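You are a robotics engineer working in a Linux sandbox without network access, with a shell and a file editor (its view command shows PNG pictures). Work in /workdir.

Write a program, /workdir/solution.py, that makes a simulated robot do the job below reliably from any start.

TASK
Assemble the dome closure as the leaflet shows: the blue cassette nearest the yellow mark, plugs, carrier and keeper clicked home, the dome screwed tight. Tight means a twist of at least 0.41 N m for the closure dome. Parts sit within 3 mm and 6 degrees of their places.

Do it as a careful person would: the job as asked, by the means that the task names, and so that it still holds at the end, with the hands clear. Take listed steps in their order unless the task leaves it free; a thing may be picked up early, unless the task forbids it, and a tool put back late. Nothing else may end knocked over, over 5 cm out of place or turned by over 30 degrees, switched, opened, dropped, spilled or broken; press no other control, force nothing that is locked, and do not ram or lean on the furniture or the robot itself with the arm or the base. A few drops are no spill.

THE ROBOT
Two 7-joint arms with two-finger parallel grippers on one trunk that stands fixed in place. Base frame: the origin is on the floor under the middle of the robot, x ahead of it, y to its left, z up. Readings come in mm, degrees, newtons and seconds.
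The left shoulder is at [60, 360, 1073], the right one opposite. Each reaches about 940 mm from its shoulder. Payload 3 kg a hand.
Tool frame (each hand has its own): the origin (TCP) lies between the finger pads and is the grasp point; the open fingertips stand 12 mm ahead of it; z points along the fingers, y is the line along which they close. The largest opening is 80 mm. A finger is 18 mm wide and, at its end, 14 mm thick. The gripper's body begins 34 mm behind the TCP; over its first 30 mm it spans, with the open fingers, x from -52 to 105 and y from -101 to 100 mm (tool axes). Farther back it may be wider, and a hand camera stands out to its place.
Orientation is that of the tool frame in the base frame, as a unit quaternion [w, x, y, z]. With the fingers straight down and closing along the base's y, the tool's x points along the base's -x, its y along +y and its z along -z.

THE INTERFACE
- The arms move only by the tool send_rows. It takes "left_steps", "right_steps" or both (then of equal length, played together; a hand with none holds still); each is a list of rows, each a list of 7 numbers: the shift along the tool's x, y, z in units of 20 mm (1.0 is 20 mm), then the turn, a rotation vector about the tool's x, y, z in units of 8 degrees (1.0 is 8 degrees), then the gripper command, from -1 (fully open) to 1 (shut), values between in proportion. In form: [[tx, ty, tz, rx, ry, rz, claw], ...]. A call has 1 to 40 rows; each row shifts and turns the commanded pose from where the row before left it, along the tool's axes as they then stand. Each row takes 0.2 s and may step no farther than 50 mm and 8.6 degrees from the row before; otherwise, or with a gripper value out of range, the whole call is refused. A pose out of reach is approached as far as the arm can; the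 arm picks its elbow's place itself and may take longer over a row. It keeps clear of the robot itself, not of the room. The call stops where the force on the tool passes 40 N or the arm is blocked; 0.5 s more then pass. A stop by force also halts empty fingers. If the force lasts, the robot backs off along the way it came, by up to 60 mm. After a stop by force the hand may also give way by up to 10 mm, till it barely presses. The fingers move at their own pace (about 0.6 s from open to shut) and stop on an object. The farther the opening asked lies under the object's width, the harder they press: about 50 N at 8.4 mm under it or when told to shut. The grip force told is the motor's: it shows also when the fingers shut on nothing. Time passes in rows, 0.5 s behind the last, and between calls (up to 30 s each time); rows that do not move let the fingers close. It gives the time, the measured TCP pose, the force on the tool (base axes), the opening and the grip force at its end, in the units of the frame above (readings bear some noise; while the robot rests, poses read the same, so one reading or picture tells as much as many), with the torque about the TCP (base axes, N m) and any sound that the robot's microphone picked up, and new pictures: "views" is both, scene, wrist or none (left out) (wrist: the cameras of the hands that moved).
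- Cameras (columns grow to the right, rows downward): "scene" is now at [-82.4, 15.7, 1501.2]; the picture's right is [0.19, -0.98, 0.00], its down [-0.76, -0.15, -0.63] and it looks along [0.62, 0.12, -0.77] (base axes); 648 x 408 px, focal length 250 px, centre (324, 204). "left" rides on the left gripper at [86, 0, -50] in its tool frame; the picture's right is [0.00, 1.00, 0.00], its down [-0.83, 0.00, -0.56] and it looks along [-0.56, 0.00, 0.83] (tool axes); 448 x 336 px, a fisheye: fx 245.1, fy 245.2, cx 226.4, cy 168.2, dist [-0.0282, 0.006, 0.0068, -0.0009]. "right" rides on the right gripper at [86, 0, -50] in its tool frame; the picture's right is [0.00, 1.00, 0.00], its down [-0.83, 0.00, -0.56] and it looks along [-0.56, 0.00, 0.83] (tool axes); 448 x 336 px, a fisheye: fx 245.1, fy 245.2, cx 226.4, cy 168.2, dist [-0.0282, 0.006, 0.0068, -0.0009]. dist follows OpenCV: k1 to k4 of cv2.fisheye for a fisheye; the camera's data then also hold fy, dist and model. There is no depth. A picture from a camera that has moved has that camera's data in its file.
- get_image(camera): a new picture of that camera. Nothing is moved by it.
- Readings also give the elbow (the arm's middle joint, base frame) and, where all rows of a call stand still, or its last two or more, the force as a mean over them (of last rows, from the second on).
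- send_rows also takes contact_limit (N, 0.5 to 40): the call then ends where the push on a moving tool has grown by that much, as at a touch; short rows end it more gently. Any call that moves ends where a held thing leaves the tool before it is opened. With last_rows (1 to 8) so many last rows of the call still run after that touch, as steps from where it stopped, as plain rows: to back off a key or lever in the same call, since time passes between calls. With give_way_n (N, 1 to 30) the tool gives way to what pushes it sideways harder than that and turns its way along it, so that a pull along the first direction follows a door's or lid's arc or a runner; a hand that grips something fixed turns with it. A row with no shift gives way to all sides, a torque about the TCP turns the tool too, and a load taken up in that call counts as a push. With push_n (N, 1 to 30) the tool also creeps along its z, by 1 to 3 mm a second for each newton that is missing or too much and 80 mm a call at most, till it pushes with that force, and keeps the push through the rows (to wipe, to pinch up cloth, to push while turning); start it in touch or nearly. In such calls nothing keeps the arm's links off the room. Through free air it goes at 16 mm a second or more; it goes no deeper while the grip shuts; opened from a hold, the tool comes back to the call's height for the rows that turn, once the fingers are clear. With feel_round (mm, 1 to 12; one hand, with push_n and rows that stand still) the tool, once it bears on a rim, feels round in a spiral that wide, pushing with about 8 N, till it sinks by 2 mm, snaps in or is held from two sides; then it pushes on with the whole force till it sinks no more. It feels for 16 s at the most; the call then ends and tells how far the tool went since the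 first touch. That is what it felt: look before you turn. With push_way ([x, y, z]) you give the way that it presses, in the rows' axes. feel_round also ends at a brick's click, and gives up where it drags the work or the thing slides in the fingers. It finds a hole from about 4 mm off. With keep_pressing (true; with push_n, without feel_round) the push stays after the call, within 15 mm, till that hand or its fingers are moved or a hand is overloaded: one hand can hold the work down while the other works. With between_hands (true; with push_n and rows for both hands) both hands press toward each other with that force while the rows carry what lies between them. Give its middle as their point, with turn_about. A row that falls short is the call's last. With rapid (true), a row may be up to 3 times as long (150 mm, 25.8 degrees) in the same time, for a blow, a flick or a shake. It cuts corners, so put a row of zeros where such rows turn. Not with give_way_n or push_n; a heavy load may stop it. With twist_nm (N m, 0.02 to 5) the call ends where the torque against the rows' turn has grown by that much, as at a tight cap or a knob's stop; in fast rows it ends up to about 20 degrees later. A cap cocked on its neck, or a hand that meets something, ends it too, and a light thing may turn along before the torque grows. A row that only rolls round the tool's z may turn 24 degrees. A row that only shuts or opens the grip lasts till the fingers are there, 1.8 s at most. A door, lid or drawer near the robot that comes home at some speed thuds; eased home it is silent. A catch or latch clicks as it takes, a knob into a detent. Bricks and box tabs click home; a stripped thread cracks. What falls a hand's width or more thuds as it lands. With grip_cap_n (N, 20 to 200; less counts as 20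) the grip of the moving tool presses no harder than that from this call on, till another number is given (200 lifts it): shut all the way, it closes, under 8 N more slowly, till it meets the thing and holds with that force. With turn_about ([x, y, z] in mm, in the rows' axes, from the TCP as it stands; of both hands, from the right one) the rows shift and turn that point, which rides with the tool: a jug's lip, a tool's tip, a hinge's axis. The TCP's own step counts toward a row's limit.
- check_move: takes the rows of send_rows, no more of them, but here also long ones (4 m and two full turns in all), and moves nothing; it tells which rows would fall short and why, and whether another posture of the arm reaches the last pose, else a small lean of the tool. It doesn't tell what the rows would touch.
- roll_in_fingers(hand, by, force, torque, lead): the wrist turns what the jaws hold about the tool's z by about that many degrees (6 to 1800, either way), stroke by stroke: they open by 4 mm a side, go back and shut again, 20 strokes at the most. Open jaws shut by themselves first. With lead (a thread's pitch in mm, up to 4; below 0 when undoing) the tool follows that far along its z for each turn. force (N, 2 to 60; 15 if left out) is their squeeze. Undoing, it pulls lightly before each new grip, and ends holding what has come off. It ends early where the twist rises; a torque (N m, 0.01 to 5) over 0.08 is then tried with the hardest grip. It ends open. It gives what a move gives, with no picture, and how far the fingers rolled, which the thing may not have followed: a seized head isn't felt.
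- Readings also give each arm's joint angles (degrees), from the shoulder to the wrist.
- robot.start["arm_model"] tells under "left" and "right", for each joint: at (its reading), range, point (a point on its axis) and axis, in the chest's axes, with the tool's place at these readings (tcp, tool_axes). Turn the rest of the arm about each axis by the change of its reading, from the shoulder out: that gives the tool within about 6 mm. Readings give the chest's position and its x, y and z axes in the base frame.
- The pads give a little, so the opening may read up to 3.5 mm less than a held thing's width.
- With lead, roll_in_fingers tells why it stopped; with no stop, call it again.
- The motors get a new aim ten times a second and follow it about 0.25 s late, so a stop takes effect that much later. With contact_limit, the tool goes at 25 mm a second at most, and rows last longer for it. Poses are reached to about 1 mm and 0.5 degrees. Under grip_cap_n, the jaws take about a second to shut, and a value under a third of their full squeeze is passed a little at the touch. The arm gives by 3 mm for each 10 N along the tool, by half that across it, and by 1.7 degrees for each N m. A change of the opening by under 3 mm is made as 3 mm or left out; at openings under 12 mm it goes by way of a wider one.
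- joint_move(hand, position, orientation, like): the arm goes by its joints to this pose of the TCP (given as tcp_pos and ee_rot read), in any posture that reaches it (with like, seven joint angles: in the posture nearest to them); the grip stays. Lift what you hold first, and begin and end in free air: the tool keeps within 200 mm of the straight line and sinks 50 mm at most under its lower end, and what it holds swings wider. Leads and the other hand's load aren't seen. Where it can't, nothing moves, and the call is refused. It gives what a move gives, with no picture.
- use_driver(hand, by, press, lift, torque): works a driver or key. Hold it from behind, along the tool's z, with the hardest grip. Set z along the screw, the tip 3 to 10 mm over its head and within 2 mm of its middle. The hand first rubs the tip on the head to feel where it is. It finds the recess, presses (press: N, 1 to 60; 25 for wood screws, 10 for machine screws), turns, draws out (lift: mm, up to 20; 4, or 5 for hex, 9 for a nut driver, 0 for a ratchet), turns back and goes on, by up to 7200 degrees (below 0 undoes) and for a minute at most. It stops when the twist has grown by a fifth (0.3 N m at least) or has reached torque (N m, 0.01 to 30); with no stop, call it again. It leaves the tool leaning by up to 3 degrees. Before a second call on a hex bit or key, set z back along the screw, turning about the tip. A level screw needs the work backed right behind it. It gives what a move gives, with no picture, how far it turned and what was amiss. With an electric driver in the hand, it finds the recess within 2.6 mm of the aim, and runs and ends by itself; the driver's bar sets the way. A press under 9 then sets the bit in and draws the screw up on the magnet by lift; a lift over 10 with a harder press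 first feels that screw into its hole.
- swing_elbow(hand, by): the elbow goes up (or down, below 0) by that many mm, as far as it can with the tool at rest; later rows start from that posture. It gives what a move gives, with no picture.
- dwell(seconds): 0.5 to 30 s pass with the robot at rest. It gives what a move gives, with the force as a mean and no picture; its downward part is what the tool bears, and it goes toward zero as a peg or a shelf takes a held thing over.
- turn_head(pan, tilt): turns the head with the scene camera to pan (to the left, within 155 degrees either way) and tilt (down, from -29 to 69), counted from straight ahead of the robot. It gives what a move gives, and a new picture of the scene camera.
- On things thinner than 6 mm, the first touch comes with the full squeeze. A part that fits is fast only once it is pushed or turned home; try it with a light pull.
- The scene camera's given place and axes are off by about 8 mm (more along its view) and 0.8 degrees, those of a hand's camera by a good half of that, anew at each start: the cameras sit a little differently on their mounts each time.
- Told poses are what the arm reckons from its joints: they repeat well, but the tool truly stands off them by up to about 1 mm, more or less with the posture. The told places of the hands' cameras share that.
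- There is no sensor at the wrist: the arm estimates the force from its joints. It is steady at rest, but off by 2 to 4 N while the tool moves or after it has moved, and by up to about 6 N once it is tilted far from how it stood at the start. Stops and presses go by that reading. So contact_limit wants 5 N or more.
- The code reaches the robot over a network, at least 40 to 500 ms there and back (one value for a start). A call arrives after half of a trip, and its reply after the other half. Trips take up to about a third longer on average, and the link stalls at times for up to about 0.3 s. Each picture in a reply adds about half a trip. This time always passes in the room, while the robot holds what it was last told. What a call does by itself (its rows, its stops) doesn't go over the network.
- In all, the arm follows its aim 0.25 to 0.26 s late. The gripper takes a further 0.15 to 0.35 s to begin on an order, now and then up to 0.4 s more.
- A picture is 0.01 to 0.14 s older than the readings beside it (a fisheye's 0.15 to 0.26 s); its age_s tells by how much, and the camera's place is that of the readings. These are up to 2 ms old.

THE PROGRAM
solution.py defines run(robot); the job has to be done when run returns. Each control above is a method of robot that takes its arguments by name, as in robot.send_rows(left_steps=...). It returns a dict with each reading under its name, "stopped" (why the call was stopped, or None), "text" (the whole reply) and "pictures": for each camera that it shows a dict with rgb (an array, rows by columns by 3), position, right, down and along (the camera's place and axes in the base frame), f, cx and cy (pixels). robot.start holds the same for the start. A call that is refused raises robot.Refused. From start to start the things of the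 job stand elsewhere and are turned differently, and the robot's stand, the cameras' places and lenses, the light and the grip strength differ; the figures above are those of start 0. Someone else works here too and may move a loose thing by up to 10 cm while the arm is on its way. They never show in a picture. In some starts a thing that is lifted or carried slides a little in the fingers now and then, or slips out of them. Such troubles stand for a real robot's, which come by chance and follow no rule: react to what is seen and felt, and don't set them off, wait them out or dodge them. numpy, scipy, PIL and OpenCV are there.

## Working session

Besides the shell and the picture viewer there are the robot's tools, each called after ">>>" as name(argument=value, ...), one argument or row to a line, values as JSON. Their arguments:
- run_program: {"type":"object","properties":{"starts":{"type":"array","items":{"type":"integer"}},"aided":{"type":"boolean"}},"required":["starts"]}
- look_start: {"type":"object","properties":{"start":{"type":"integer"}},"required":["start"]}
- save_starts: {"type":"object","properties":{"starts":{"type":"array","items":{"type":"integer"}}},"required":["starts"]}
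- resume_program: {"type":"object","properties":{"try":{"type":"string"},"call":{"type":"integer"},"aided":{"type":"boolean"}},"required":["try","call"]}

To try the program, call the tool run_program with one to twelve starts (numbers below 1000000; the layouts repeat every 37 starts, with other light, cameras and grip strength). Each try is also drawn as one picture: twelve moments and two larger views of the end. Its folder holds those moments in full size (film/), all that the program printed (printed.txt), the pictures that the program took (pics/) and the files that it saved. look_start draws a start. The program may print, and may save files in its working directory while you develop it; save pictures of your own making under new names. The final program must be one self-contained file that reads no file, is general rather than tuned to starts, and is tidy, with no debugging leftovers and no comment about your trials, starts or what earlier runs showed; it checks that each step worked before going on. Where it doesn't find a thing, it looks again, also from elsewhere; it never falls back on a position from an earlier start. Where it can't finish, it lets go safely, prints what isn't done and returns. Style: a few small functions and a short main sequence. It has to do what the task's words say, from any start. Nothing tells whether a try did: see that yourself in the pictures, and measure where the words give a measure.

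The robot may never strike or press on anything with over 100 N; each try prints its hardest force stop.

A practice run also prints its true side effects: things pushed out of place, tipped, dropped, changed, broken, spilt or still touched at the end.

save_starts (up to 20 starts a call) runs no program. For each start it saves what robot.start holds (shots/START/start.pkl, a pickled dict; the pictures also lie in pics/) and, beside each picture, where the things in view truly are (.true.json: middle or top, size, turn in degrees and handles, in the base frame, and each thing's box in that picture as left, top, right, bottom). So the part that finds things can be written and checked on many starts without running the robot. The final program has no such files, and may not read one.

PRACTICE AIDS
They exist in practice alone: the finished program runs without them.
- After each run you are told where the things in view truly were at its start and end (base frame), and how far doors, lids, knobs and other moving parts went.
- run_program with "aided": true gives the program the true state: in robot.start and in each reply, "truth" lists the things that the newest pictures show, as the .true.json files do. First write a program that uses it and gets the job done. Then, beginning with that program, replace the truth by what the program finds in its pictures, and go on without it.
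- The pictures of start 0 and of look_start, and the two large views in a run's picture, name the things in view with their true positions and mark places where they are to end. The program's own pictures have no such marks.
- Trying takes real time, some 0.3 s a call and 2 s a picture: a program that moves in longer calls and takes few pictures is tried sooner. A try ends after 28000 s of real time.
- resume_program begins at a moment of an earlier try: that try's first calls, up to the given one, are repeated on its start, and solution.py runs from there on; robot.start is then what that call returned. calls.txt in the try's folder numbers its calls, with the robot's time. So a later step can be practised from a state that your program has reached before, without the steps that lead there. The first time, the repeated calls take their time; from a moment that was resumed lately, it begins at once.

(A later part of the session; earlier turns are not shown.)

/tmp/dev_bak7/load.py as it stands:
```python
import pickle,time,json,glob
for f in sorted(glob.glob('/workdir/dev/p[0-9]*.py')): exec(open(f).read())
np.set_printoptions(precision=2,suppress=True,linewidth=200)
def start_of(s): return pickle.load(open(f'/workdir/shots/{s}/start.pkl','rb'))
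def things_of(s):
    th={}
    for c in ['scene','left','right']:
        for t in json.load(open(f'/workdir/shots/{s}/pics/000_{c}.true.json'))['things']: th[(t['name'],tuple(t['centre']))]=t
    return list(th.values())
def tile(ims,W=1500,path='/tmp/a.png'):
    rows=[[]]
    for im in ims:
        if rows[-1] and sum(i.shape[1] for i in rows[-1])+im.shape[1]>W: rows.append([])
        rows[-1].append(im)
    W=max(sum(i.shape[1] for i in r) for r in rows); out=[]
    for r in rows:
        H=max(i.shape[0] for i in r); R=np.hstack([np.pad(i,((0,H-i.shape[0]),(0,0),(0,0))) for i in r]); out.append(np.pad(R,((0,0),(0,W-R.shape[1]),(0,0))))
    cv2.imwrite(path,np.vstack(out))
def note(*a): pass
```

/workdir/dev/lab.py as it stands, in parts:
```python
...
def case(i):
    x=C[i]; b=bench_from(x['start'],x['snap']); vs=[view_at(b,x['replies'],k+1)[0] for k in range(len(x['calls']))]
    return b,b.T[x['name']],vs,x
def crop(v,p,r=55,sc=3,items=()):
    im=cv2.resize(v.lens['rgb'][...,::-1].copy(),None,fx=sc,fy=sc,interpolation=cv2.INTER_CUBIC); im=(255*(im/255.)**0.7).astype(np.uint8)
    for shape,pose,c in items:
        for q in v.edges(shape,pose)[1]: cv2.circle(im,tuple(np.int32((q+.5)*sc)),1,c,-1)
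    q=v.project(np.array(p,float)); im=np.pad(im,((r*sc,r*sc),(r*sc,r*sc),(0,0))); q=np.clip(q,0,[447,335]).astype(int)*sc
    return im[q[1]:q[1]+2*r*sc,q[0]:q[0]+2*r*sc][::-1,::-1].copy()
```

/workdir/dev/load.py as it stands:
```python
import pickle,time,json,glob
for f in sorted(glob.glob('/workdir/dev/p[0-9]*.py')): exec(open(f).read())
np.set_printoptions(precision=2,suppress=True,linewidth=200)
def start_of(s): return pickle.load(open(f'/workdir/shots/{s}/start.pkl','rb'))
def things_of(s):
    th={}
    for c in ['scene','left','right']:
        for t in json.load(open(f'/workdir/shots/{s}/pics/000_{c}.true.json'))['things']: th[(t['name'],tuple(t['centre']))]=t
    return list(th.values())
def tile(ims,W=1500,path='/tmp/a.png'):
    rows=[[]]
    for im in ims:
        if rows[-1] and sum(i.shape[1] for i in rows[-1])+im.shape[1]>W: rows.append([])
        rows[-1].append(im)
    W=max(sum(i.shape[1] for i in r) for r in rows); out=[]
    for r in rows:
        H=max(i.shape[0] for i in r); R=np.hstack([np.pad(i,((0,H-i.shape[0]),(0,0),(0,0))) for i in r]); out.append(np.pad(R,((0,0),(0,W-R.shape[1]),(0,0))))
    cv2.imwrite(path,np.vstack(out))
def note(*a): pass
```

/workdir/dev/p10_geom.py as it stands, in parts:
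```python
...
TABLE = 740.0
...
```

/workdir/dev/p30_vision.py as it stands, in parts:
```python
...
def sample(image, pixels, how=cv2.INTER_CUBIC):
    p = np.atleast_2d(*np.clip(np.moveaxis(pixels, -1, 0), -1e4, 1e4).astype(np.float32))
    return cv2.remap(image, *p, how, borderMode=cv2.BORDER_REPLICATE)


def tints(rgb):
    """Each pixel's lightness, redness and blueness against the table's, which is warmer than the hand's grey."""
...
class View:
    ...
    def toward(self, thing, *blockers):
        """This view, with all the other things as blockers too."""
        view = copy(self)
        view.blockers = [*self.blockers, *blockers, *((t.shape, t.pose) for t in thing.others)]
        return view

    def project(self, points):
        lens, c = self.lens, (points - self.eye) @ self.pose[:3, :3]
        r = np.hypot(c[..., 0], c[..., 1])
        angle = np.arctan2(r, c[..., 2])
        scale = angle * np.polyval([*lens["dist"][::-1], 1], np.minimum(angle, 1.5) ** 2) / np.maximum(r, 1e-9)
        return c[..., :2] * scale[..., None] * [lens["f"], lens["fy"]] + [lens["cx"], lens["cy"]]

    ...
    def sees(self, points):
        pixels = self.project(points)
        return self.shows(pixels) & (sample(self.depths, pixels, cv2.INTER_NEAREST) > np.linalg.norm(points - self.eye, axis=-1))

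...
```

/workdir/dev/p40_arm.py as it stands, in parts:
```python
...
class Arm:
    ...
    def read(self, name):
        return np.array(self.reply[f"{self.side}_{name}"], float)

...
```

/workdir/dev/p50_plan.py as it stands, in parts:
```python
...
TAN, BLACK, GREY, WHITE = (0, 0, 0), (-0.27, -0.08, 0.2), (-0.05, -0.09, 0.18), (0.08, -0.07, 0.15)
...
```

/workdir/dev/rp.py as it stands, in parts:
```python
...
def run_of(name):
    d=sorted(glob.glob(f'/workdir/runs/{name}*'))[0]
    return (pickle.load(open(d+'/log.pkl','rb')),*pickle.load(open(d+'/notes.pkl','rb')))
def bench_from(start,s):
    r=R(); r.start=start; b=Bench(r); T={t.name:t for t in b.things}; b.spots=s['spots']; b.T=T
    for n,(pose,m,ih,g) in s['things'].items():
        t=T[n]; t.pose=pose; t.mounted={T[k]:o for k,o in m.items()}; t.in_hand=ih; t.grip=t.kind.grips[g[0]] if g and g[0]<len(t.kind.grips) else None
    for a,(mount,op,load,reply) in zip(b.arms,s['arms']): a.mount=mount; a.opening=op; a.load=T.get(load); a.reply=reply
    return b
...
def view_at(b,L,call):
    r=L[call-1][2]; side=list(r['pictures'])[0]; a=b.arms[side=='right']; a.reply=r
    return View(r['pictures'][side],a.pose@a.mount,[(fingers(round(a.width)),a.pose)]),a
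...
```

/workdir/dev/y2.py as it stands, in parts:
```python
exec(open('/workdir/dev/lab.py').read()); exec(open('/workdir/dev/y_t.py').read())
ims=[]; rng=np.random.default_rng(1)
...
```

```bash
cd /workdir/dev; export OMP_NUM_THREADS=1 OPENBLAS_NUM_THREADS=1; cat > y3.py <<'E'
exec(open('/workdir/dev/lab.py').read())
ims=[]
def like_img(v,*colours):
    seen,best=v.tints,0
    for colour in colours:
        scale = np.minimum(np.linalg.norm(seen, axis=-1), 0.6 * np.linalg.norm(colour)) if any(colour) else 0.15
        best = np.maximum(best, 1 / (1 + (np.linalg.norm(seen - colour, axis=-1) / (scale + 1e-6)) ** 4))
    return best
for i in eval(sys.argv[1]):
    b,t,vs,x=case(i); c=np.array(x['truth']['centre']); v=vs[-1]
    a=crop(v,c,r=60,sc=1); L=like_img(v,t.colour); T=like_img(v,TAN); w=copy(v); w.lens=dict(v.lens,rgb=np.uint8(np.dstack([L,L*0+T*.4,L*0])*255))
    im=cv2.resize(np.hstack([a,crop(w,c,r=60,sc=1)]),None,fx=1.4,fy=1.4); cv2.putText(im,f"{i}",(3,15),0,.5,(0,0,255),2); ims.append(im)
    q=v.project(c).astype(int); print(i,t.name,t.colour,np.median(v.tints[q[1]-3:q[1]+4,q[0]-3:q[0]+4],(0,1)))
tile(ims,1700)
E
python y3.py "[0,1,2,3,4,5,6,8,11,14,15,16,18,21,24,26,27,28,29,31,35,38,39,44,45]"
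```

```text
0 green cassette (-0.16, -0.5, -0.19) [-0.11 -0.23 -0.1 ]
1 orange cassette (-0.12, 0.4, -0.18) [ 0.08  0.15 -0.06]
2 blue cassette (-0.18, -0.4, 0.55) [ 0.02 -0.14  0.32]
3 second plug (-0.14, 0.7, 0.07) [ 0.03  0.85 -0.09]
4 keeper (0.08, -0.07, 0.15) [ 0.13  0.01 -0.04]
5 carrier (-0.05, -0.09, 0.18) [-0.17  0.08 -0.19]
6 green cassette (-0.16, -0.5, -0.19) [ 0.08 -0.05 -0.19]
8 blue cassette (-0.18, -0.4, 0.55) [ 0.12 -0.06  0.13]
11 keeper (0.08, -0.07, 0.15) [ 0.1  -0.07  0.15]
14 blue cassette (-0.18, -0.4, 0.55) [-0.15 -0.05  0.08]
15 ring (-0.12, 0.4, -0.18) [-0.23  0.    0.03]
16 dome (-0.27, -0.08, 0.2) [ 0.02  0.01 -0.01]
18 green cassette (-0.16, -0.5, -0.19) [-0.1  -0.5  -0.45]
21 second plug (-0.14, 0.7, 0.07) [-0.12  0.69  0.11]
24 green cassette (-0.16, -0.5, -0.19) [ 0.06 -0.05 -0.17]
26 blue cassette (-0.18, -0.4, 0.55) [ 0.18 -0.05  0.11]
27 dome (-0.27, -0.08, 0.2) [-0.05 -0.01  0.03]
28 carrier (-0.05, -0.09, 0.18) [ 0.03  0.09 -0.18]
29 keeper (0.08, -0.07, 0.15) [ 0.08 -0.07  0.14]
31 green cassette (-0.16, -0.5, -0.19) [ 0.12 -0.11 -0.07]
35 carrier (-0.05, -0.09, 0.18) [-0.15  0.01 -0.  ]
38 green cassette (-0.16, -0.5, -0.19) [ 0.16 -0.12 -0.1 ]
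39 orange cassette (-0.12, 0.4, -0.18) [ 0.2   0.15 -0.07]
44 carrier (-0.05, -0.09, 0.18) [-0.16  0.08 -0.17]
45 green cassette (-0.16, -0.5, -0.19) [ 0.01 -0.21  0.12]
```

View /tmp/a.png

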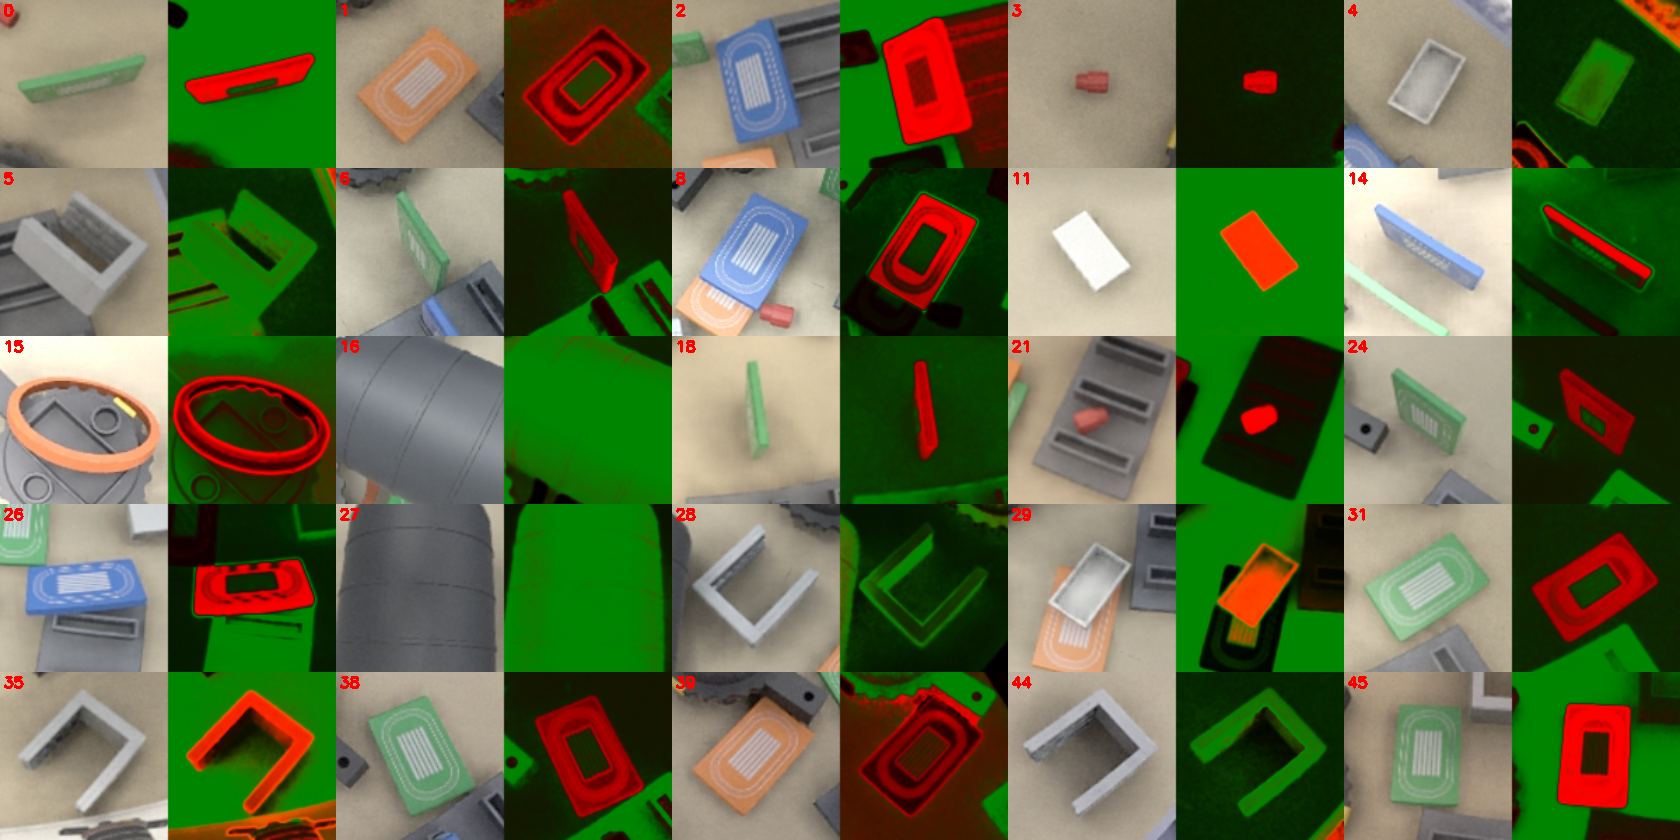

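```bash
cd /workdir/dev; export OMP_NUM_THREADS=1 OPENBLAS_NUM_THREADS=1; cat > y4.py <<'E'
exec(open('/workdir/dev/lab.py').read())
ims=[]
for i in eval(sys.argv[1]):
    b,t,vs,x=case(i)
    for v,r in zip(vs,x['replies']):
        values = np.log(v.rgb + 4) @ np.float32([[1 / 12, 1, 0], [1 / 12, -1, -1], [1 / 12, 0, 1]])
        hand=np.median(values[-8:-2, 150:300], (0, 1)); tan=(values-v.tints)[100,200]
        print(i,list(r[2]['pictures']),'hand',hand,'tan',tan,'d',tan-hand)
        ims.append(cv2.resize(v.lens['rgb'][...,::-1],None,fx=.85,fy=.85))
tile(ims,1600)
E
python y4.py "[3,4,18,44]"
```

```text
3 ['left'] hand [ 1.29  0.04 -0.09] tan [ 1.24  0.1  -0.21] d [-0.04  0.06 -0.13]
3 ['left'] hand [ 1.24 -0.14 -0.14] tan [ 1.24 -0.03 -0.31] d [ 0.    0.11 -0.17]
3 ['left'] hand [ 1.02 -0.    0.02] tan [ 1.25  0.1  -0.21] d [ 0.24  0.1  -0.24]
3 ['left'] hand [ 1.02 -0.01  0.14] tan [ 1.03  0.02 -0.03] d [ 0.01  0.03 -0.17]
4 ['left'] hand [ 1.04 -0.01  0.14] tan [ 1.12  0.01 -0.01] d [ 0.07  0.02 -0.16]
4 ['left'] hand [ 1.25 -0.16 -0.15] tan [ 1.25 -0.05 -0.32] d [ 0.    0.11 -0.17]
4 ['left'] hand [ 1.18 -0.    0.08] tan [ 1.2   0.02 -0.03] d [ 0.03  0.02 -0.11]
4 ['left'] hand [ 0.97 -0.03  0.24] tan [ 1.14  0.01 -0.01] d [ 0.17  0.04 -0.25]
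18 ['right'] hand [1.16 0.05 0.03] tan [ 1.27  0.15 -0.25] d [ 0.11  0.09 -0.28]
18 ['right'] hand [ 1.25 -0.1  -0.18] tan [ 1.25  0.01 -0.35] d [ 0.    0.11 -0.17]
18 ['right'] hand [1.22 0.07 0.08] tan [ 1.28  0.08 -0.07] d [ 0.05  0.01 -0.15]
18 ['left'] hand [1.16 0.05 0.05] tan [ 1.28  0.06 -0.09] d [ 0.11  0.   -0.13]
44 ['left'] hand [ 1.22 -0.01  0.09] tan [ 1.26  0.09 -0.15] d [ 0.04  0.1  -0.24]
44 ['left'] hand [ 1.19 -0.18 -0.09] tan [ 1.19 -0.07 -0.26] d [ 0.    0.11 -0.17]
44 ['left'] hand [1.23 0.   0.07] tan [ 1.23  0.09 -0.15] d [ 0.    0.09 -0.22]
44 ['left'] hand [ 1.01 -0.03  0.28] tan [1.17 0.01 0.04] d [ 0.16  0.04 -0.25]
```

View /tmp/a.png

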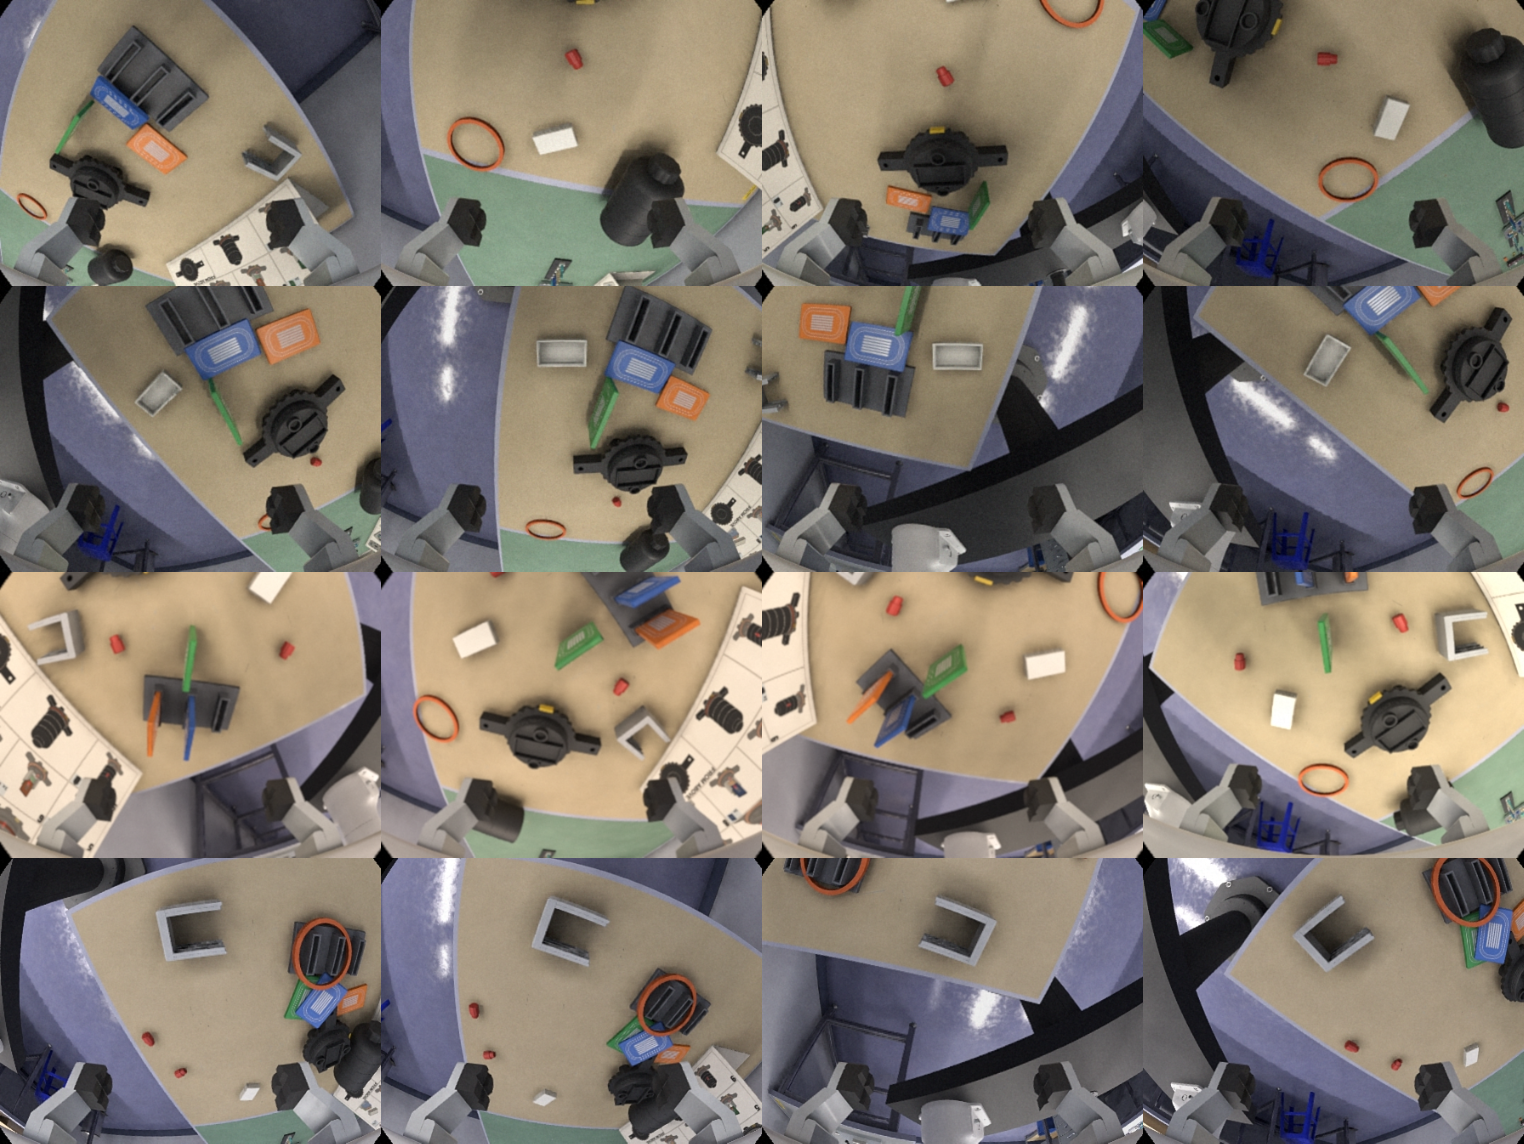

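```bash
cd /workdir/dev; export OMP_NUM_THREADS=1 OPENBLAS_NUM_THREADS=1; df -h /workdir | tail -1; ls ../runs | tail -80 | tr '\n' ' '; cat > y5.py <<'E'
# collect a sample of pictures with a reference table colour (median over free table spots)
exec(open('/workdir/dev/rp.py').read())
out=[]
for f in sorted(glob.glob('/workdir/runs/0[34][06789]*/notes.pkl')):
    name=f.split('/')[-2]
    if name[:3]=='030': continue
    L,start,N=run_of(name); calls=[i+1 for i,x in enumerate(L) if x[2].get('pictures')]
    b=bench_from(start,[s for _,s in N if s['spots'] is not None][0]) if any(s['spots'] is not None for _,s in N) else None
    if b is None: continue
    P=np.c_[b.spots,np.full(len(b.spots),TABLE)]
    for j,c in enumerate(calls[6:]):
        if j>=6 and j%4: continue
        v,a=view_at(b,L,c); w=v.toward(b.leaflet); ok=w.sees(P[None])[0]
        values = np.log(v.rgb + 4) @ np.float32([[1 / 12, 1, 0], [1 / 12, -1, -1], [1 / 12, 0, 1]])
        ref=np.median(sample(values,v.project(P[ok][None]))[0],0) if ok.sum()>10 else np.full(3,np.nan)
        out.append(dict(run=name,call=c,side=a.side,j=j,lens=v.lens,pose=v.pose,ref=ref,n=ok.sum(),old=(values-v.tints)[...,1:][100,200]))
pickle.dump(out,open('tans.pkl','wb')); print(len(out))
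for run in sorted({o['run'] for o in out}):
    for side in ('left','right'):
        O=[o for o in out if o['run']==run and o['side']==side and o['n']>10]
        if not O: continue
        R=np.array([o['ref'] for o in O]); m=np.median(R,0); bad=[o['j'] for o in O if np.linalg.norm(o['old']-m[1:])>0.07]
        print(run,side[0],len(O),m,'mad',np.median(abs(R-m),0).round(3),'light',R[:,0].min().round(2),R[:,0].max().round(2),'bad',bad)
E
time python y5.py
```

```text
/dev/vda        252G  7.5G   74G  10% /
031_start38 031_start41 031_start43 031_start47 031_start48 031_start49 031_start50 031_start51 031_start52 031_start54 032_start47 033_start47 034_start39 034_start40 034_start43 034_start52 034_start53 034_start55 034_start56 034_start57 034_start58 034_start59 035_start37 035_start40 035_start43 035_start46 035_start49 035_start52 035_start56 035_start59 035_start62 035_start65 035_start68 035_start71 036_start55 036_start56 036_start60 036_start61 036_start62 036_start63 036_start64 036_start65 036_start66 036_start70 037_start43 037_start47 037_start54 037_start56 037_start67 037_start68 037_start69 037_start71 037_start72 037_start73 038_start104 038_start105 038_start109 038_start79 038_start81 038_start82 038_start85 038_start87 038_start88 038_start93 038_start96 038_start97 039_start111 039_start112 039_start113 039_start114 039_start115 039_start116 040_start120 040_start121 040_start122 040_start123 040_start124 040_start125 040_start126 040_start127 1171
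036_start55 l 14 [ 1.28  0.1  -0.17] mad [0.03 0.   0.  ] light 1.21 1.34 bad [8, 12, 16, 32, 76]
036_start55 r 9 [ 1.29  0.02 -0.14] mad [0.02 0.   0.  ] light 1.23 1.33 bad [24, 36]
036_start56 l 8 [ 1.18 -0.01 -0.14] mad [0.01 0.   0.  ] light 1.13 1.21 bad [16, 36, 40, 48]
036_start56 r 21 [ 1.21  0.11 -0.18] mad [0.01 0.   0.  ] light 1.15 1.26 bad [3, 12, 52, 64, 80, 84, 100, 104]
036_start60 l 9 [ 1.25  0.04 -0.13] mad [0.01 0.   0.  ] light 1.22 1.27 bad [1, 16, 36, 60, 68]
036_start60 r 16 [ 1.24  0.07 -0.17] mad [0.03 0.   0.  ] light 1.19 1.27 bad [20, 76]
036_start61 l 13 [ 1.29  0.1  -0.17] mad [0.02 0.   0.  ] light 0.94 1.32 bad [12, 16, 20, 24, 36, 44, 52, 56, 72]
036_start61 r 11 [ 1.24  0.12 -0.18] mad [0.01 0.   0.  ] light 1.19 1.27 bad [4, 5, 28, 32, 60]
036_start62 l 16 [ 1.26  0.12 -0.18] mad [0.01 0.   0.  ] light 1.24 1.28 bad [5, 16, 28, 56, 64, 80]
036_start62 r 10 [ 1.28  0.07 -0.15] mad [0.01 0.   0.  ] light 1.03 1.3 bad [44, 68, 72, 76]
036_start63 l 10 [ 1.27  0.08 -0.18] mad [0.01 0.   0.  ] light 1.23 1.31 bad [5, 16, 28]
036_start63 r 12 [ 1.23  0.09 -0.19] mad [0.01 0.   0.  ] light 1.17 1.25 bad [3, 24, 32, 44, 72]
036_start64 l 14 [ 1.22  0.05 -0.14] mad [0.02 0.   0.  ] light 1.16 1.26 bad [16, 24, 44, 60, 76]
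036_start64 r 8 [ 1.21  0.08 -0.16] mad [0.01 0.   0.  ] light 1.17 1.24 bad [28]
036_start65 l 12 [ 1.25  0.1  -0.19] mad [0.02 0.   0.  ] light 1.13 1.29 bad [12, 28, 32, 48, 76, 80, 84]
036_start65 r 15 [ 1.29  0.07 -0.17] mad [0.01 0.   0.  ] light 1.24 1.32 bad [16]
036_start66 l 13 [ 1.21  0.08 -0.11] mad [0.02 0.   0.  ] light 1.19 1.26 bad [24, 28, 44, 48, 56, 60, 64, 68, 72]
036_start66 r 11 [ 1.25  0.06 -0.11] mad [0.01 0.   0.  ] light 1.09 1.28 bad [5, 12, 32, 36]
036_start70 l 14 [ 1.28  0.09 -0.22] mad [0.02 0.   0.  ] light 1.17 1.3 bad [12, 20, 32, 36, 40, 44, 48, 52]
036_start70 r 9 [ 1.29  0.05 -0.18] mad [0.02 0.   0.  ] light 0.98 1.32 bad [5, 24, 68, 72]
037_start43 l 14 [ 1.29  0.1  -0.2 ] mad [0.01 0.   0.  ] light 1.25 1.31 bad [12, 24, 28, 68, 72]
037_start43 r 10 [ 1.25  0.07 -0.14] mad [0.02 0.   0.  ] light 1.22 1.28 bad [5, 36]
037_start47 l 16 [ 1.24  0.04 -0.15] mad [0.01 0.   0.  ] light 1.05 1.3 bad [24, 36, 44, 72, 76]
037_start47 r 10 [ 1.19  0.09 -0.19] mad [0.01 0.   0.  ] light 1.16 1.23 bad [4, 5, 16, 28, 40]
037_start54 l 8 [ 1.26  0.09 -0.2 ] mad [0.01 0.   0.  ] light 1.24 1.28 bad [44]
037_start54 r 14 [ 1.27  0.02 -0.17] mad [0.02 0.   0.  ] light 1.2 1.3 bad [5, 12, 16, 28, 32, 60, 64, 72]
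037_start56 l 8 [ 1.19 -0.02 -0.14] mad [0.01 0.   0.  ] light 1.17 1.21 bad [16, 40, 44, 84]
037_start56 r 14 [ 1.22  0.11 -0.18] mad [0.01 0.   0.  ] light 1.2 1.26 bad [3, 20, 32, 48, 52]
037_start68 l 10 [ 1.24  0.08 -0.14] mad [0.02 0.   0.  ] light 0.99 1.28 bad []
037_start68 r 17 [ 1.22  0.07 -0.16] mad [0.02 0.   0.  ] light 1.0 1.25 bad [5, 16, 28, 48, 56, 72, 84]
037_start69 l 14 [ 1.27  0.08 -0.17] mad [0.04 0.   0.  ] light 1.2 1.31 bad [1, 5, 12, 16, 32, 36, 48, 56, 60, 72]
037_start69 r 8 [ 1.26  0.11 -0.19] mad [0.01 0.   0.  ] light 1.25 1.31 bad [28, 44]
037_start71 l 13 [ 1.27 -0.09 -0.03] mad [0.01 0.   0.  ] light 0.91 1.29 bad [16, 28, 32, 40, 44, 48, 52, 56, 60, 72]
037_start71 r 10 [ 1.28  0.04 -0.13] mad [0. 0. 0.] light 1.27 1.3 bad [24, 76]
037_start72 l 14 [ 1.29  0.06 -0.12] mad [0.01 0.   0.  ] light 1.23 1.32 bad [16, 28, 44, 56, 64, 68, 84, 88]
037_start72 r 11 [ 1.22  0.07 -0.12] mad [0.01 0.   0.  ] light 1.18 1.24 bad [4, 20, 32, 72]
037_start73 l 9 [ 1.27  0.11 -0.19] mad [0.02 0.   0.  ] light 1.15 1.29 bad [28, 40, 44, 48, 52, 56]
037_start73 r 13 [ 1.26  0.1  -0.19] mad [0.02 0.   0.  ] light 1.21 1.29 bad [5, 16, 24, 32, 36, 60]
038_start104 l 10 [ 1.26  0.04 -0.14] mad [0.04 0.   0.  ] light 1.18 1.31 bad [16, 40, 44, 68]
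038_start104 r 14 [ 1.29  0.06 -0.15] mad [0.02 0.   0.  ] light 1.24 1.32 bad [5, 20, 24]
038_start105 l 7 [ 1.28  0.08 -0.16] mad [0.03 0.   0.  ] light 1.21 1.31 bad [24, 40, 68]
038_start105 r 19 [ 1.31  0.08 -0.14] mad [0.04 0.   0.  ] light 0.99 1.37 bad [5, 16, 28, 72, 80]
038_start109 l 12 [ 1.27  0.07 -0.15] mad [0.02 0.   0.  ] light 1.21 1.31 bad [24, 36, 48, 52, 60, 76]
038_start109 r 11 [ 1.26  0.08 -0.17] mad [0.01 0.   0.  ] light 1.22 1.28 bad [4, 5, 12, 16, 28, 64]
038_start79 l 8 [ 1.34  0.08 -0.16] mad [0.01 0.   0.  ] light 1.29 1.36 bad [24, 64, 68, 72]
038_start79 r 15 [ 1.28  0.09 -0.18] mad [0.01 0.   0.  ] light 1.25 1.3 bad [5, 16, 28, 40, 56]
038_start81 l 36 [ 1.3   0.08 -0.15] mad [0.01 0.   0.  ] light 1.17 1.31 bad [1, 16, 48, 56, 60, 84, 92, 96, 132, 136, 140, 144, 176, 184, 188, 212, 220, 248, 256, 276]
038_start81 r 31 [ 1.24  0.09 -0.16] mad [0.01 0.   0.  ] light 1.21 1.26 bad [24, 28, 168, 224]
038_start82 l 16 [ 1.29  0.11 -0.21] mad [0.01 0.   0.  ] light 1.22 1.34 bad [4, 8, 12, 20, 44, 52, 60]
038_start82 r 6 [ 1.3   0.07 -0.18] mad [0.01 0.   0.  ] light 1.26 1.32 bad []
038_start85 l 11 [ 1.26  0.05 -0.11] mad [0.03 0.   0.  ] light 0.92 1.32 bad [36, 48, 76]
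038_start85 r 17 [ 1.29  0.05 -0.12] mad [0.02 0.   0.  ] light 1.24 1.33 bad [8, 24, 32, 40, 80]
038_start87 l 7 [ 1.31  0.09 -0.14] mad [0.01 0.   0.  ] light 1.24 1.32 bad [12, 28]
038_start87 r 16 [ 1.26  0.08 -0.15] mad [0.01 0.   0.  ] light 1.22 1.3 bad [5, 24]
038_start88 l 14 [ 1.24  0.09 -0.17] mad [0.01 0.   0.  ] light 1.19 1.26 bad [16, 28, 32, 44, 48, 56, 60, 64]
038_start88 r 8 [ 1.18  0.11 -0.17] mad [0.01 0.   0.  ] light 1.15 1.21 bad []
038_start93 l 6 [ 1.3   0.08 -0.14] mad [0.01 0.   0.  ] light 1.26 1.31 bad [44]
038_start93 r 20 [ 1.29  0.12 -0.17] mad [0.01 0.   0.  ] light 0.98 1.33 bad [16, 20, 24, 64, 72, 76, 80, 84, 88, 92]
038_start96 l 11 [ 1.25  0.11 -0.2 ] mad [0.02 0.   0.  ] light 1.21 1.28 bad [5, 8, 24, 28, 56, 80]
038_start96 r 10 [ 1.25  0.11 -0.19] mad [0.01 0.   0.  ] light 1.22 1.26 bad [36, 48, 64, 68, 72]
038_start97 l 11 [ 1.28  0.1  -0.17] mad [0.03 0.   0.  ] light 1.25 1.32 bad [16, 28, 52, 60, 64]
038_start97 r 14 [ 1.28  0.13 -0.18] mad [0.01 0.   0.  ] light 1.26 1.33 bad [24, 36, 40, 48]
039_start111 l 10 [ 1.22  0.1  -0.22] mad [0.01 0.   0.  ] light 1.16 1.25 bad [12, 40, 52, 60]
039_start111 r 14 [ 1.21  0.12 -0.22] mad [0.01 0.   0.  ] light 1.18 1.24 bad [5, 16, 24, 32, 56, 64, 72]
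039_start112 l 4 [ 1.28  0.09 -0.18] mad [0.02 0.   0.  ] light 1.17 1.31 bad [12, 16]
039_start112 r 9 [ 1.27  0.11 -0.18] mad [0.01 0.   0.  ] light 1.19 1.3 bad [5, 28]
039_start113 l 40 [ 1.32  0.09 -0.13] mad [0.02 0.   0.  ] light 1.25 1.35 bad [20, 28, 44, 60, 92, 100, 128, 144, 148, 152, 156, 160, 208, 220, 228, 252, 288]
039_start113 r 31 [ 1.23  0.07 -0.12] mad [0.01 0.   0.  ] light 0.9 1.26 bad []
039_start114 l 17 [ 1.32  0.16 -0.22] mad [0.02 0.   0.  ] light 1.1 1.34 bad [24, 28, 60, 72, 84, 92]
039_start114 r 13 [ 1.3   0.06 -0.15] mad [0.02 0.   0.  ] light 1.23 1.33 bad [20, 36, 48]
039_start115 l 11 [ 1.21  0.12 -0.22] mad [0.01 0.   0.  ] light 1.16 1.24 bad [5, 20, 24]
039_start115 r 12 [ 1.19  0.12 -0.2 ] mad [0.01 0.   0.  ] light 1.15 1.2 bad [3, 36, 52, 56, 76, 80]
039_start116 l 6 [ 1.24  0.08 -0.17] mad [0.01 0.   0.  ] light 1.19 1.26 bad [16, 28, 48]
039_start116 r 15 [ 1.22  0.1  -0.16] mad [0.01 0.   0.  ] light 1.18 1.24 bad [5, 20, 32, 44, 60]
040_start120 l 9 [ 1.25  0.1  -0.21] mad [0. 0. 0.] light 1.25 1.27 bad [4, 20, 24, 40, 48]
040_start120 r 9 [ 1.24  0.11 -0.23] mad [0.01 0.   0.  ] light 1.23 1.27 bad [12, 36]
040_start121 l 15 [ 1.29  0.03 -0.15] mad [0.01 0.   0.  ] light 1.26 1.31 bad [4, 8, 16, 24, 32, 40, 44, 48]
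040_start121 r 4 [ 1.27  0.07 -0.18] mad [0. 0. 0.] light 1.26 1.29 bad [52]
040_start122 l 9 [ 1.38  0.   -0.06] mad [0.   0.   0.05] light 1.37 1.39 bad [0, 1, 36, 48]
040_start122 r 9 [ 1.33  0.04 -0.14] mad [0.01 0.   0.  ] light 1.13 1.35 bad [8, 12, 16]
040_start123 l 9 [ 1.29  0.12 -0.25] mad [0.01 0.   0.  ] light 1.28 1.32 bad [20]
040_start123 r 9 [ 1.27  0.15 -0.25] mad [0.01 0.   0.  ] light 1.06 1.29 bad [44, 48]
040_start124 l 10 [ 1.28  0.07 -0.16] mad [0.01 0.   0.  ] light 1.23 1.29 bad [4, 12, 20, 24, 36, 40, 44]
040_start124 r 9 [ 1.27  0.04 -0.12] mad [0.01 0.   0.  ] light 1.25 1.29 bad [16, 32, 48]
040_start125 l 15 [ 1.29  0.09 -0.2 ] mad [0.01 0.   0.  ] light 1.26 1.31 bad [4, 8, 12, 16, 20, 24, 40, 44]
040_start125 r 4 [ 1.29  0.12 -0.22] mad [0.01 0.   0.  ] light 1.26 1.32 bad []
040_start126 l 12 [ 1.25  0.09 -0.15] mad [0.01 0.   0.  ] light 1.23 1.27 bad [4, 8, 12, 16, 24, 52]
040_start126 r 7 [ 1.24  0.09 -0.16] mad [0.01 0.   0.  ] light 1.23 1.27 bad [28, 32, 44]
040_start127 l 11 [ 1.19  0.12 -0.2 ] mad [0.01 0.   0.  ] light 1.17 1.22 bad [1, 20, 24, 60]
040_start127 r 7 [ 1.17  0.17 -0.23] mad [0.01 0.   0.  ] light 1.15 1.23 bad [12, 16, 32, 44]
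real	0m42.919s
user	0m39.084s
sys	0m3.611s
```

```bash
cd /workdir/dev; export OMP_NUM_THREADS=1 OPENBLAS_NUM_THREADS=1; cat > y6.py <<'E'
exec(open('/workdir/dev/rp.py').read())
O=pickle.load(open('tans.pkl','rb'))
from collections import defaultdict
G=defaultdict(list)
for o in O:
    o['v']=np.log(cv2.GaussianBlur(o['lens']['rgb'].astype(np.float32),(0,0),.7) + 4) @ np.float32([[1 / 12, 1, 0], [1 / 12, -1, -1], [1 / 12, 0, 1]])
    if o['n']>10: G[o['run'],o['side']].append(o['ref'])
def est1(values,pose):
    tan=np.float32([1.25,0.08,-0.17]); V=values[:280]
    for reach in (0.13,0.08,0.04):
        near=(np.linalg.norm((V-tan)[...,1:],axis=2)<reach)&(V[...,0]>tan[0]-0.3)
        tan=np.median(V[near],0) if near.sum()>1000 else tan
    return tan
def est2(values,pose):
    V=values[values[...,0]>0.9]
    H,r,b=np.histogram2d(V[:,1],V[:,2],[np.arange(-0.1,0.26,0.01),np.arange(-0.36,0.02,0.01)])
    H=cv2.GaussianBlur(H,(0,0),1.5)*np.exp(K*(0.5*r[:-1,None]-b[:-1]))
    i,j=np.unravel_index(H.argmax(),H.shape); near=np.linalg.norm(V[:,1:]-[r[i],b[j]],axis=1)<0.04
    return np.median(V[near],0)
ims=[]
for name,est,K in (('est1',est1,0),('est2',est2,8),('est2',est2,12),('est2',est2,16)):
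    bad=[]
    for k,o in enumerate(O):
        if not G[o['run'],o['side']]: continue
        m=np.median(G[o['run'],o['side']],0); e=est(o['v'],o['pose'])
        if np.linalg.norm((e-m)[1:])>0.06: bad.append((k,o['run'][-3:],o['side'][0],o['j'],(e-m).round(2)))
    print(name,K,len(bad)); 
    if name=='est1' or K==12: print(*[x for x in bad if x[1]!='t71'],sep='\n')
    if K==12:
        for k,*_ in bad[::max(1,len(bad)//20)]: im=cv2.resize(O[k]['lens']['rgb'][...,::-1],None,fx=.7,fy=.7); cv2.putText(im,f"{k} {_[0]}",(3,15),0,.5,(0,0,255),2); ims.append(im)
tile(ims,1600)
E
time python y6.py
```

```text
est1 0 39
(22, 't55', 'r', 72, array([-0.04,  0.06, -0.03], dtype=float32))
(179, 't65', 'l', 1, array([ 0.07, -0.06,  0.13], dtype=float32))
(402, 't69', 'r', 68, array([-0.37, -0.09,  0.16], dtype=float32))
(476, 't73', 'r', 68, array([ 0.06, -0.06,  0.14], dtype=float32))
(674, 't82', 'l', 72, array([-0.34, -0.08,  0.18], dtype=float32))
(781, 't96', 'l', 1, array([ 0.08, -0.07,  0.14], dtype=float32))
(803, 't96', 'r', 76, array([-0.32, -0.07,  0.18], dtype=float32))
(946, '114', 'l', 1, array([ 0.04, -0.06,  0.13], dtype=float32))
(973, '114', 'l', 96, array([ 0.04, -0.07,  0.  ], dtype=float32))
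(978, '115', 'r', 3, array([ 0.07, -0.07,  0.14], dtype=float32))
(993, '115', 'r', 56, array([ 0.08, -0.07,  0.14], dtype=float32))
(994, '115', 'r', 60, array([ 0.07, -0.07,  0.14], dtype=float32))
(995, '115', 'r', 64, array([ 0.05, -0.07,  0.14], dtype=float32))
(1058, '122', 'l', 0, array([-0.01,  0.01, -0.08], dtype=float32))
(1059, '122', 'l', 1, array([-0.01,  0.01, -0.08], dtype=float32))
(1067, '122', 'l', 20, array([-0.03,  0.07, -0.07], dtype=float32))
(1068, '122', 'l', 24, array([-0.03,  0.07, -0.08], dtype=float32))
(1069, '122', 'l', 28, array([-0.01,  0.  , -0.06], dtype=float32))
(1071, '122', 'l', 36, array([-0.01,  0.  , -0.08], dtype=float32))
(1072, '122', 'l', 40, array([-0.03,  0.07, -0.08], dtype=float32))
(1074, '122', 'l', 48, array([-0.05,  0.08, -0.09], dtype=float32))
(1077, '123', 'l', 1, array([ 0.06, -0.08,  0.14], dtype=float32))
(1092, '123', 'r', 48, array([-0.2 , -0.08,  0.2 ], dtype=float32))
(1152, '127', 'l', 1, array([ 0.1 , -0.07,  0.15], dtype=float32))
(1154, '127', 'r', 3, array([ 0.08, -0.07,  0.14], dtype=float32))
est2 8 29
est2 12 27
(22, 't55', 'r', 72, array([-0.08, -0.04,  0.08], dtype=float32))
(50, 't56', 'r', 88, array([-0.23, -0.09,  0.19], dtype=float32))
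(79, 't60', 'r', 80, array([ 0.06, -0.06,  0.14], dtype=float32))
(152, 't63', 'r', 68, array([-0.04, -0.06,  0.09], dtype=float32))
(175, 't64', 'r', 68, array([-0.09, -0.06,  0.11], dtype=float32))
(176, 't64', 'r', 72, array([-0.07, -0.06,  0.1 ], dtype=float32))
(275, 't43', 'l', 76, array([-0.37, -0.07,  0.15], dtype=float32))
(350, 't56', 'r', 76, array([-0.24, -0.08,  0.19], dtype=float32))
(402, 't69', 'r', 68, array([-0.05, -0.06,  0.07], dtype=float32))
(476, 't73', 'r', 68, array([ 0.06, -0.06,  0.13], dtype=float32))
(501, '104', 'l', 76, array([-0.3 , -0.09,  0.16], dtype=float32))
(551, '109', 'l', 72, array([-0.08, -0.02,  0.06], dtype=float32))
(674, 't82', 'l', 72, array([-0.34, -0.08,  0.17], dtype=float32))
(725, 't87', 'r', 68, array([-0.01, -0.06,  0.14], dtype=float32))
(749, 't88', 'r', 68, array([-0.05, -0.05,  0.09], dtype=float32))
(803, 't96', 'r', 76, array([-0.29, -0.07,  0.18], dtype=float32))
(828, 't97', 'r', 76, array([-0.23, -0.09,  0.18], dtype=float32))
(915, '113', 'r', 172, array([-0.23,  0.06, -0.02], dtype=float32))
(1058, '122', 'l', 0, array([-0.01,  0.01, -0.08], dtype=float32))
(1059, '122', 'l', 1, array([ 0.  , -0.  ,  0.06], dtype=float32))
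(1062, '122', 'l', 4, array([-0.04,  0.07, -0.08], dtype=float32))
(1067, '122', 'l', 20, array([-0.03,  0.07, -0.07], dtype=float32))
(1068, '122', 'l', 24, array([-0.03,  0.07, -0.08], dtype=float32))
(1069, '122', 'l', 28, array([-0.06,  0.22, -0.29], dtype=float32))
(1071, '122', 'l', 36, array([-0.03,  0.07, -0.08], dtype=float32))
(1072, '122', 'l', 40, array([-0.03,  0.07, -0.08], dtype=float32))
(1074, '122', 'l', 48, array([-0.06,  0.08, -0.09], dtype=float32))
est2 16 27
real	1m22.134s
user	1m12.233s
sys	0m9.838s
```

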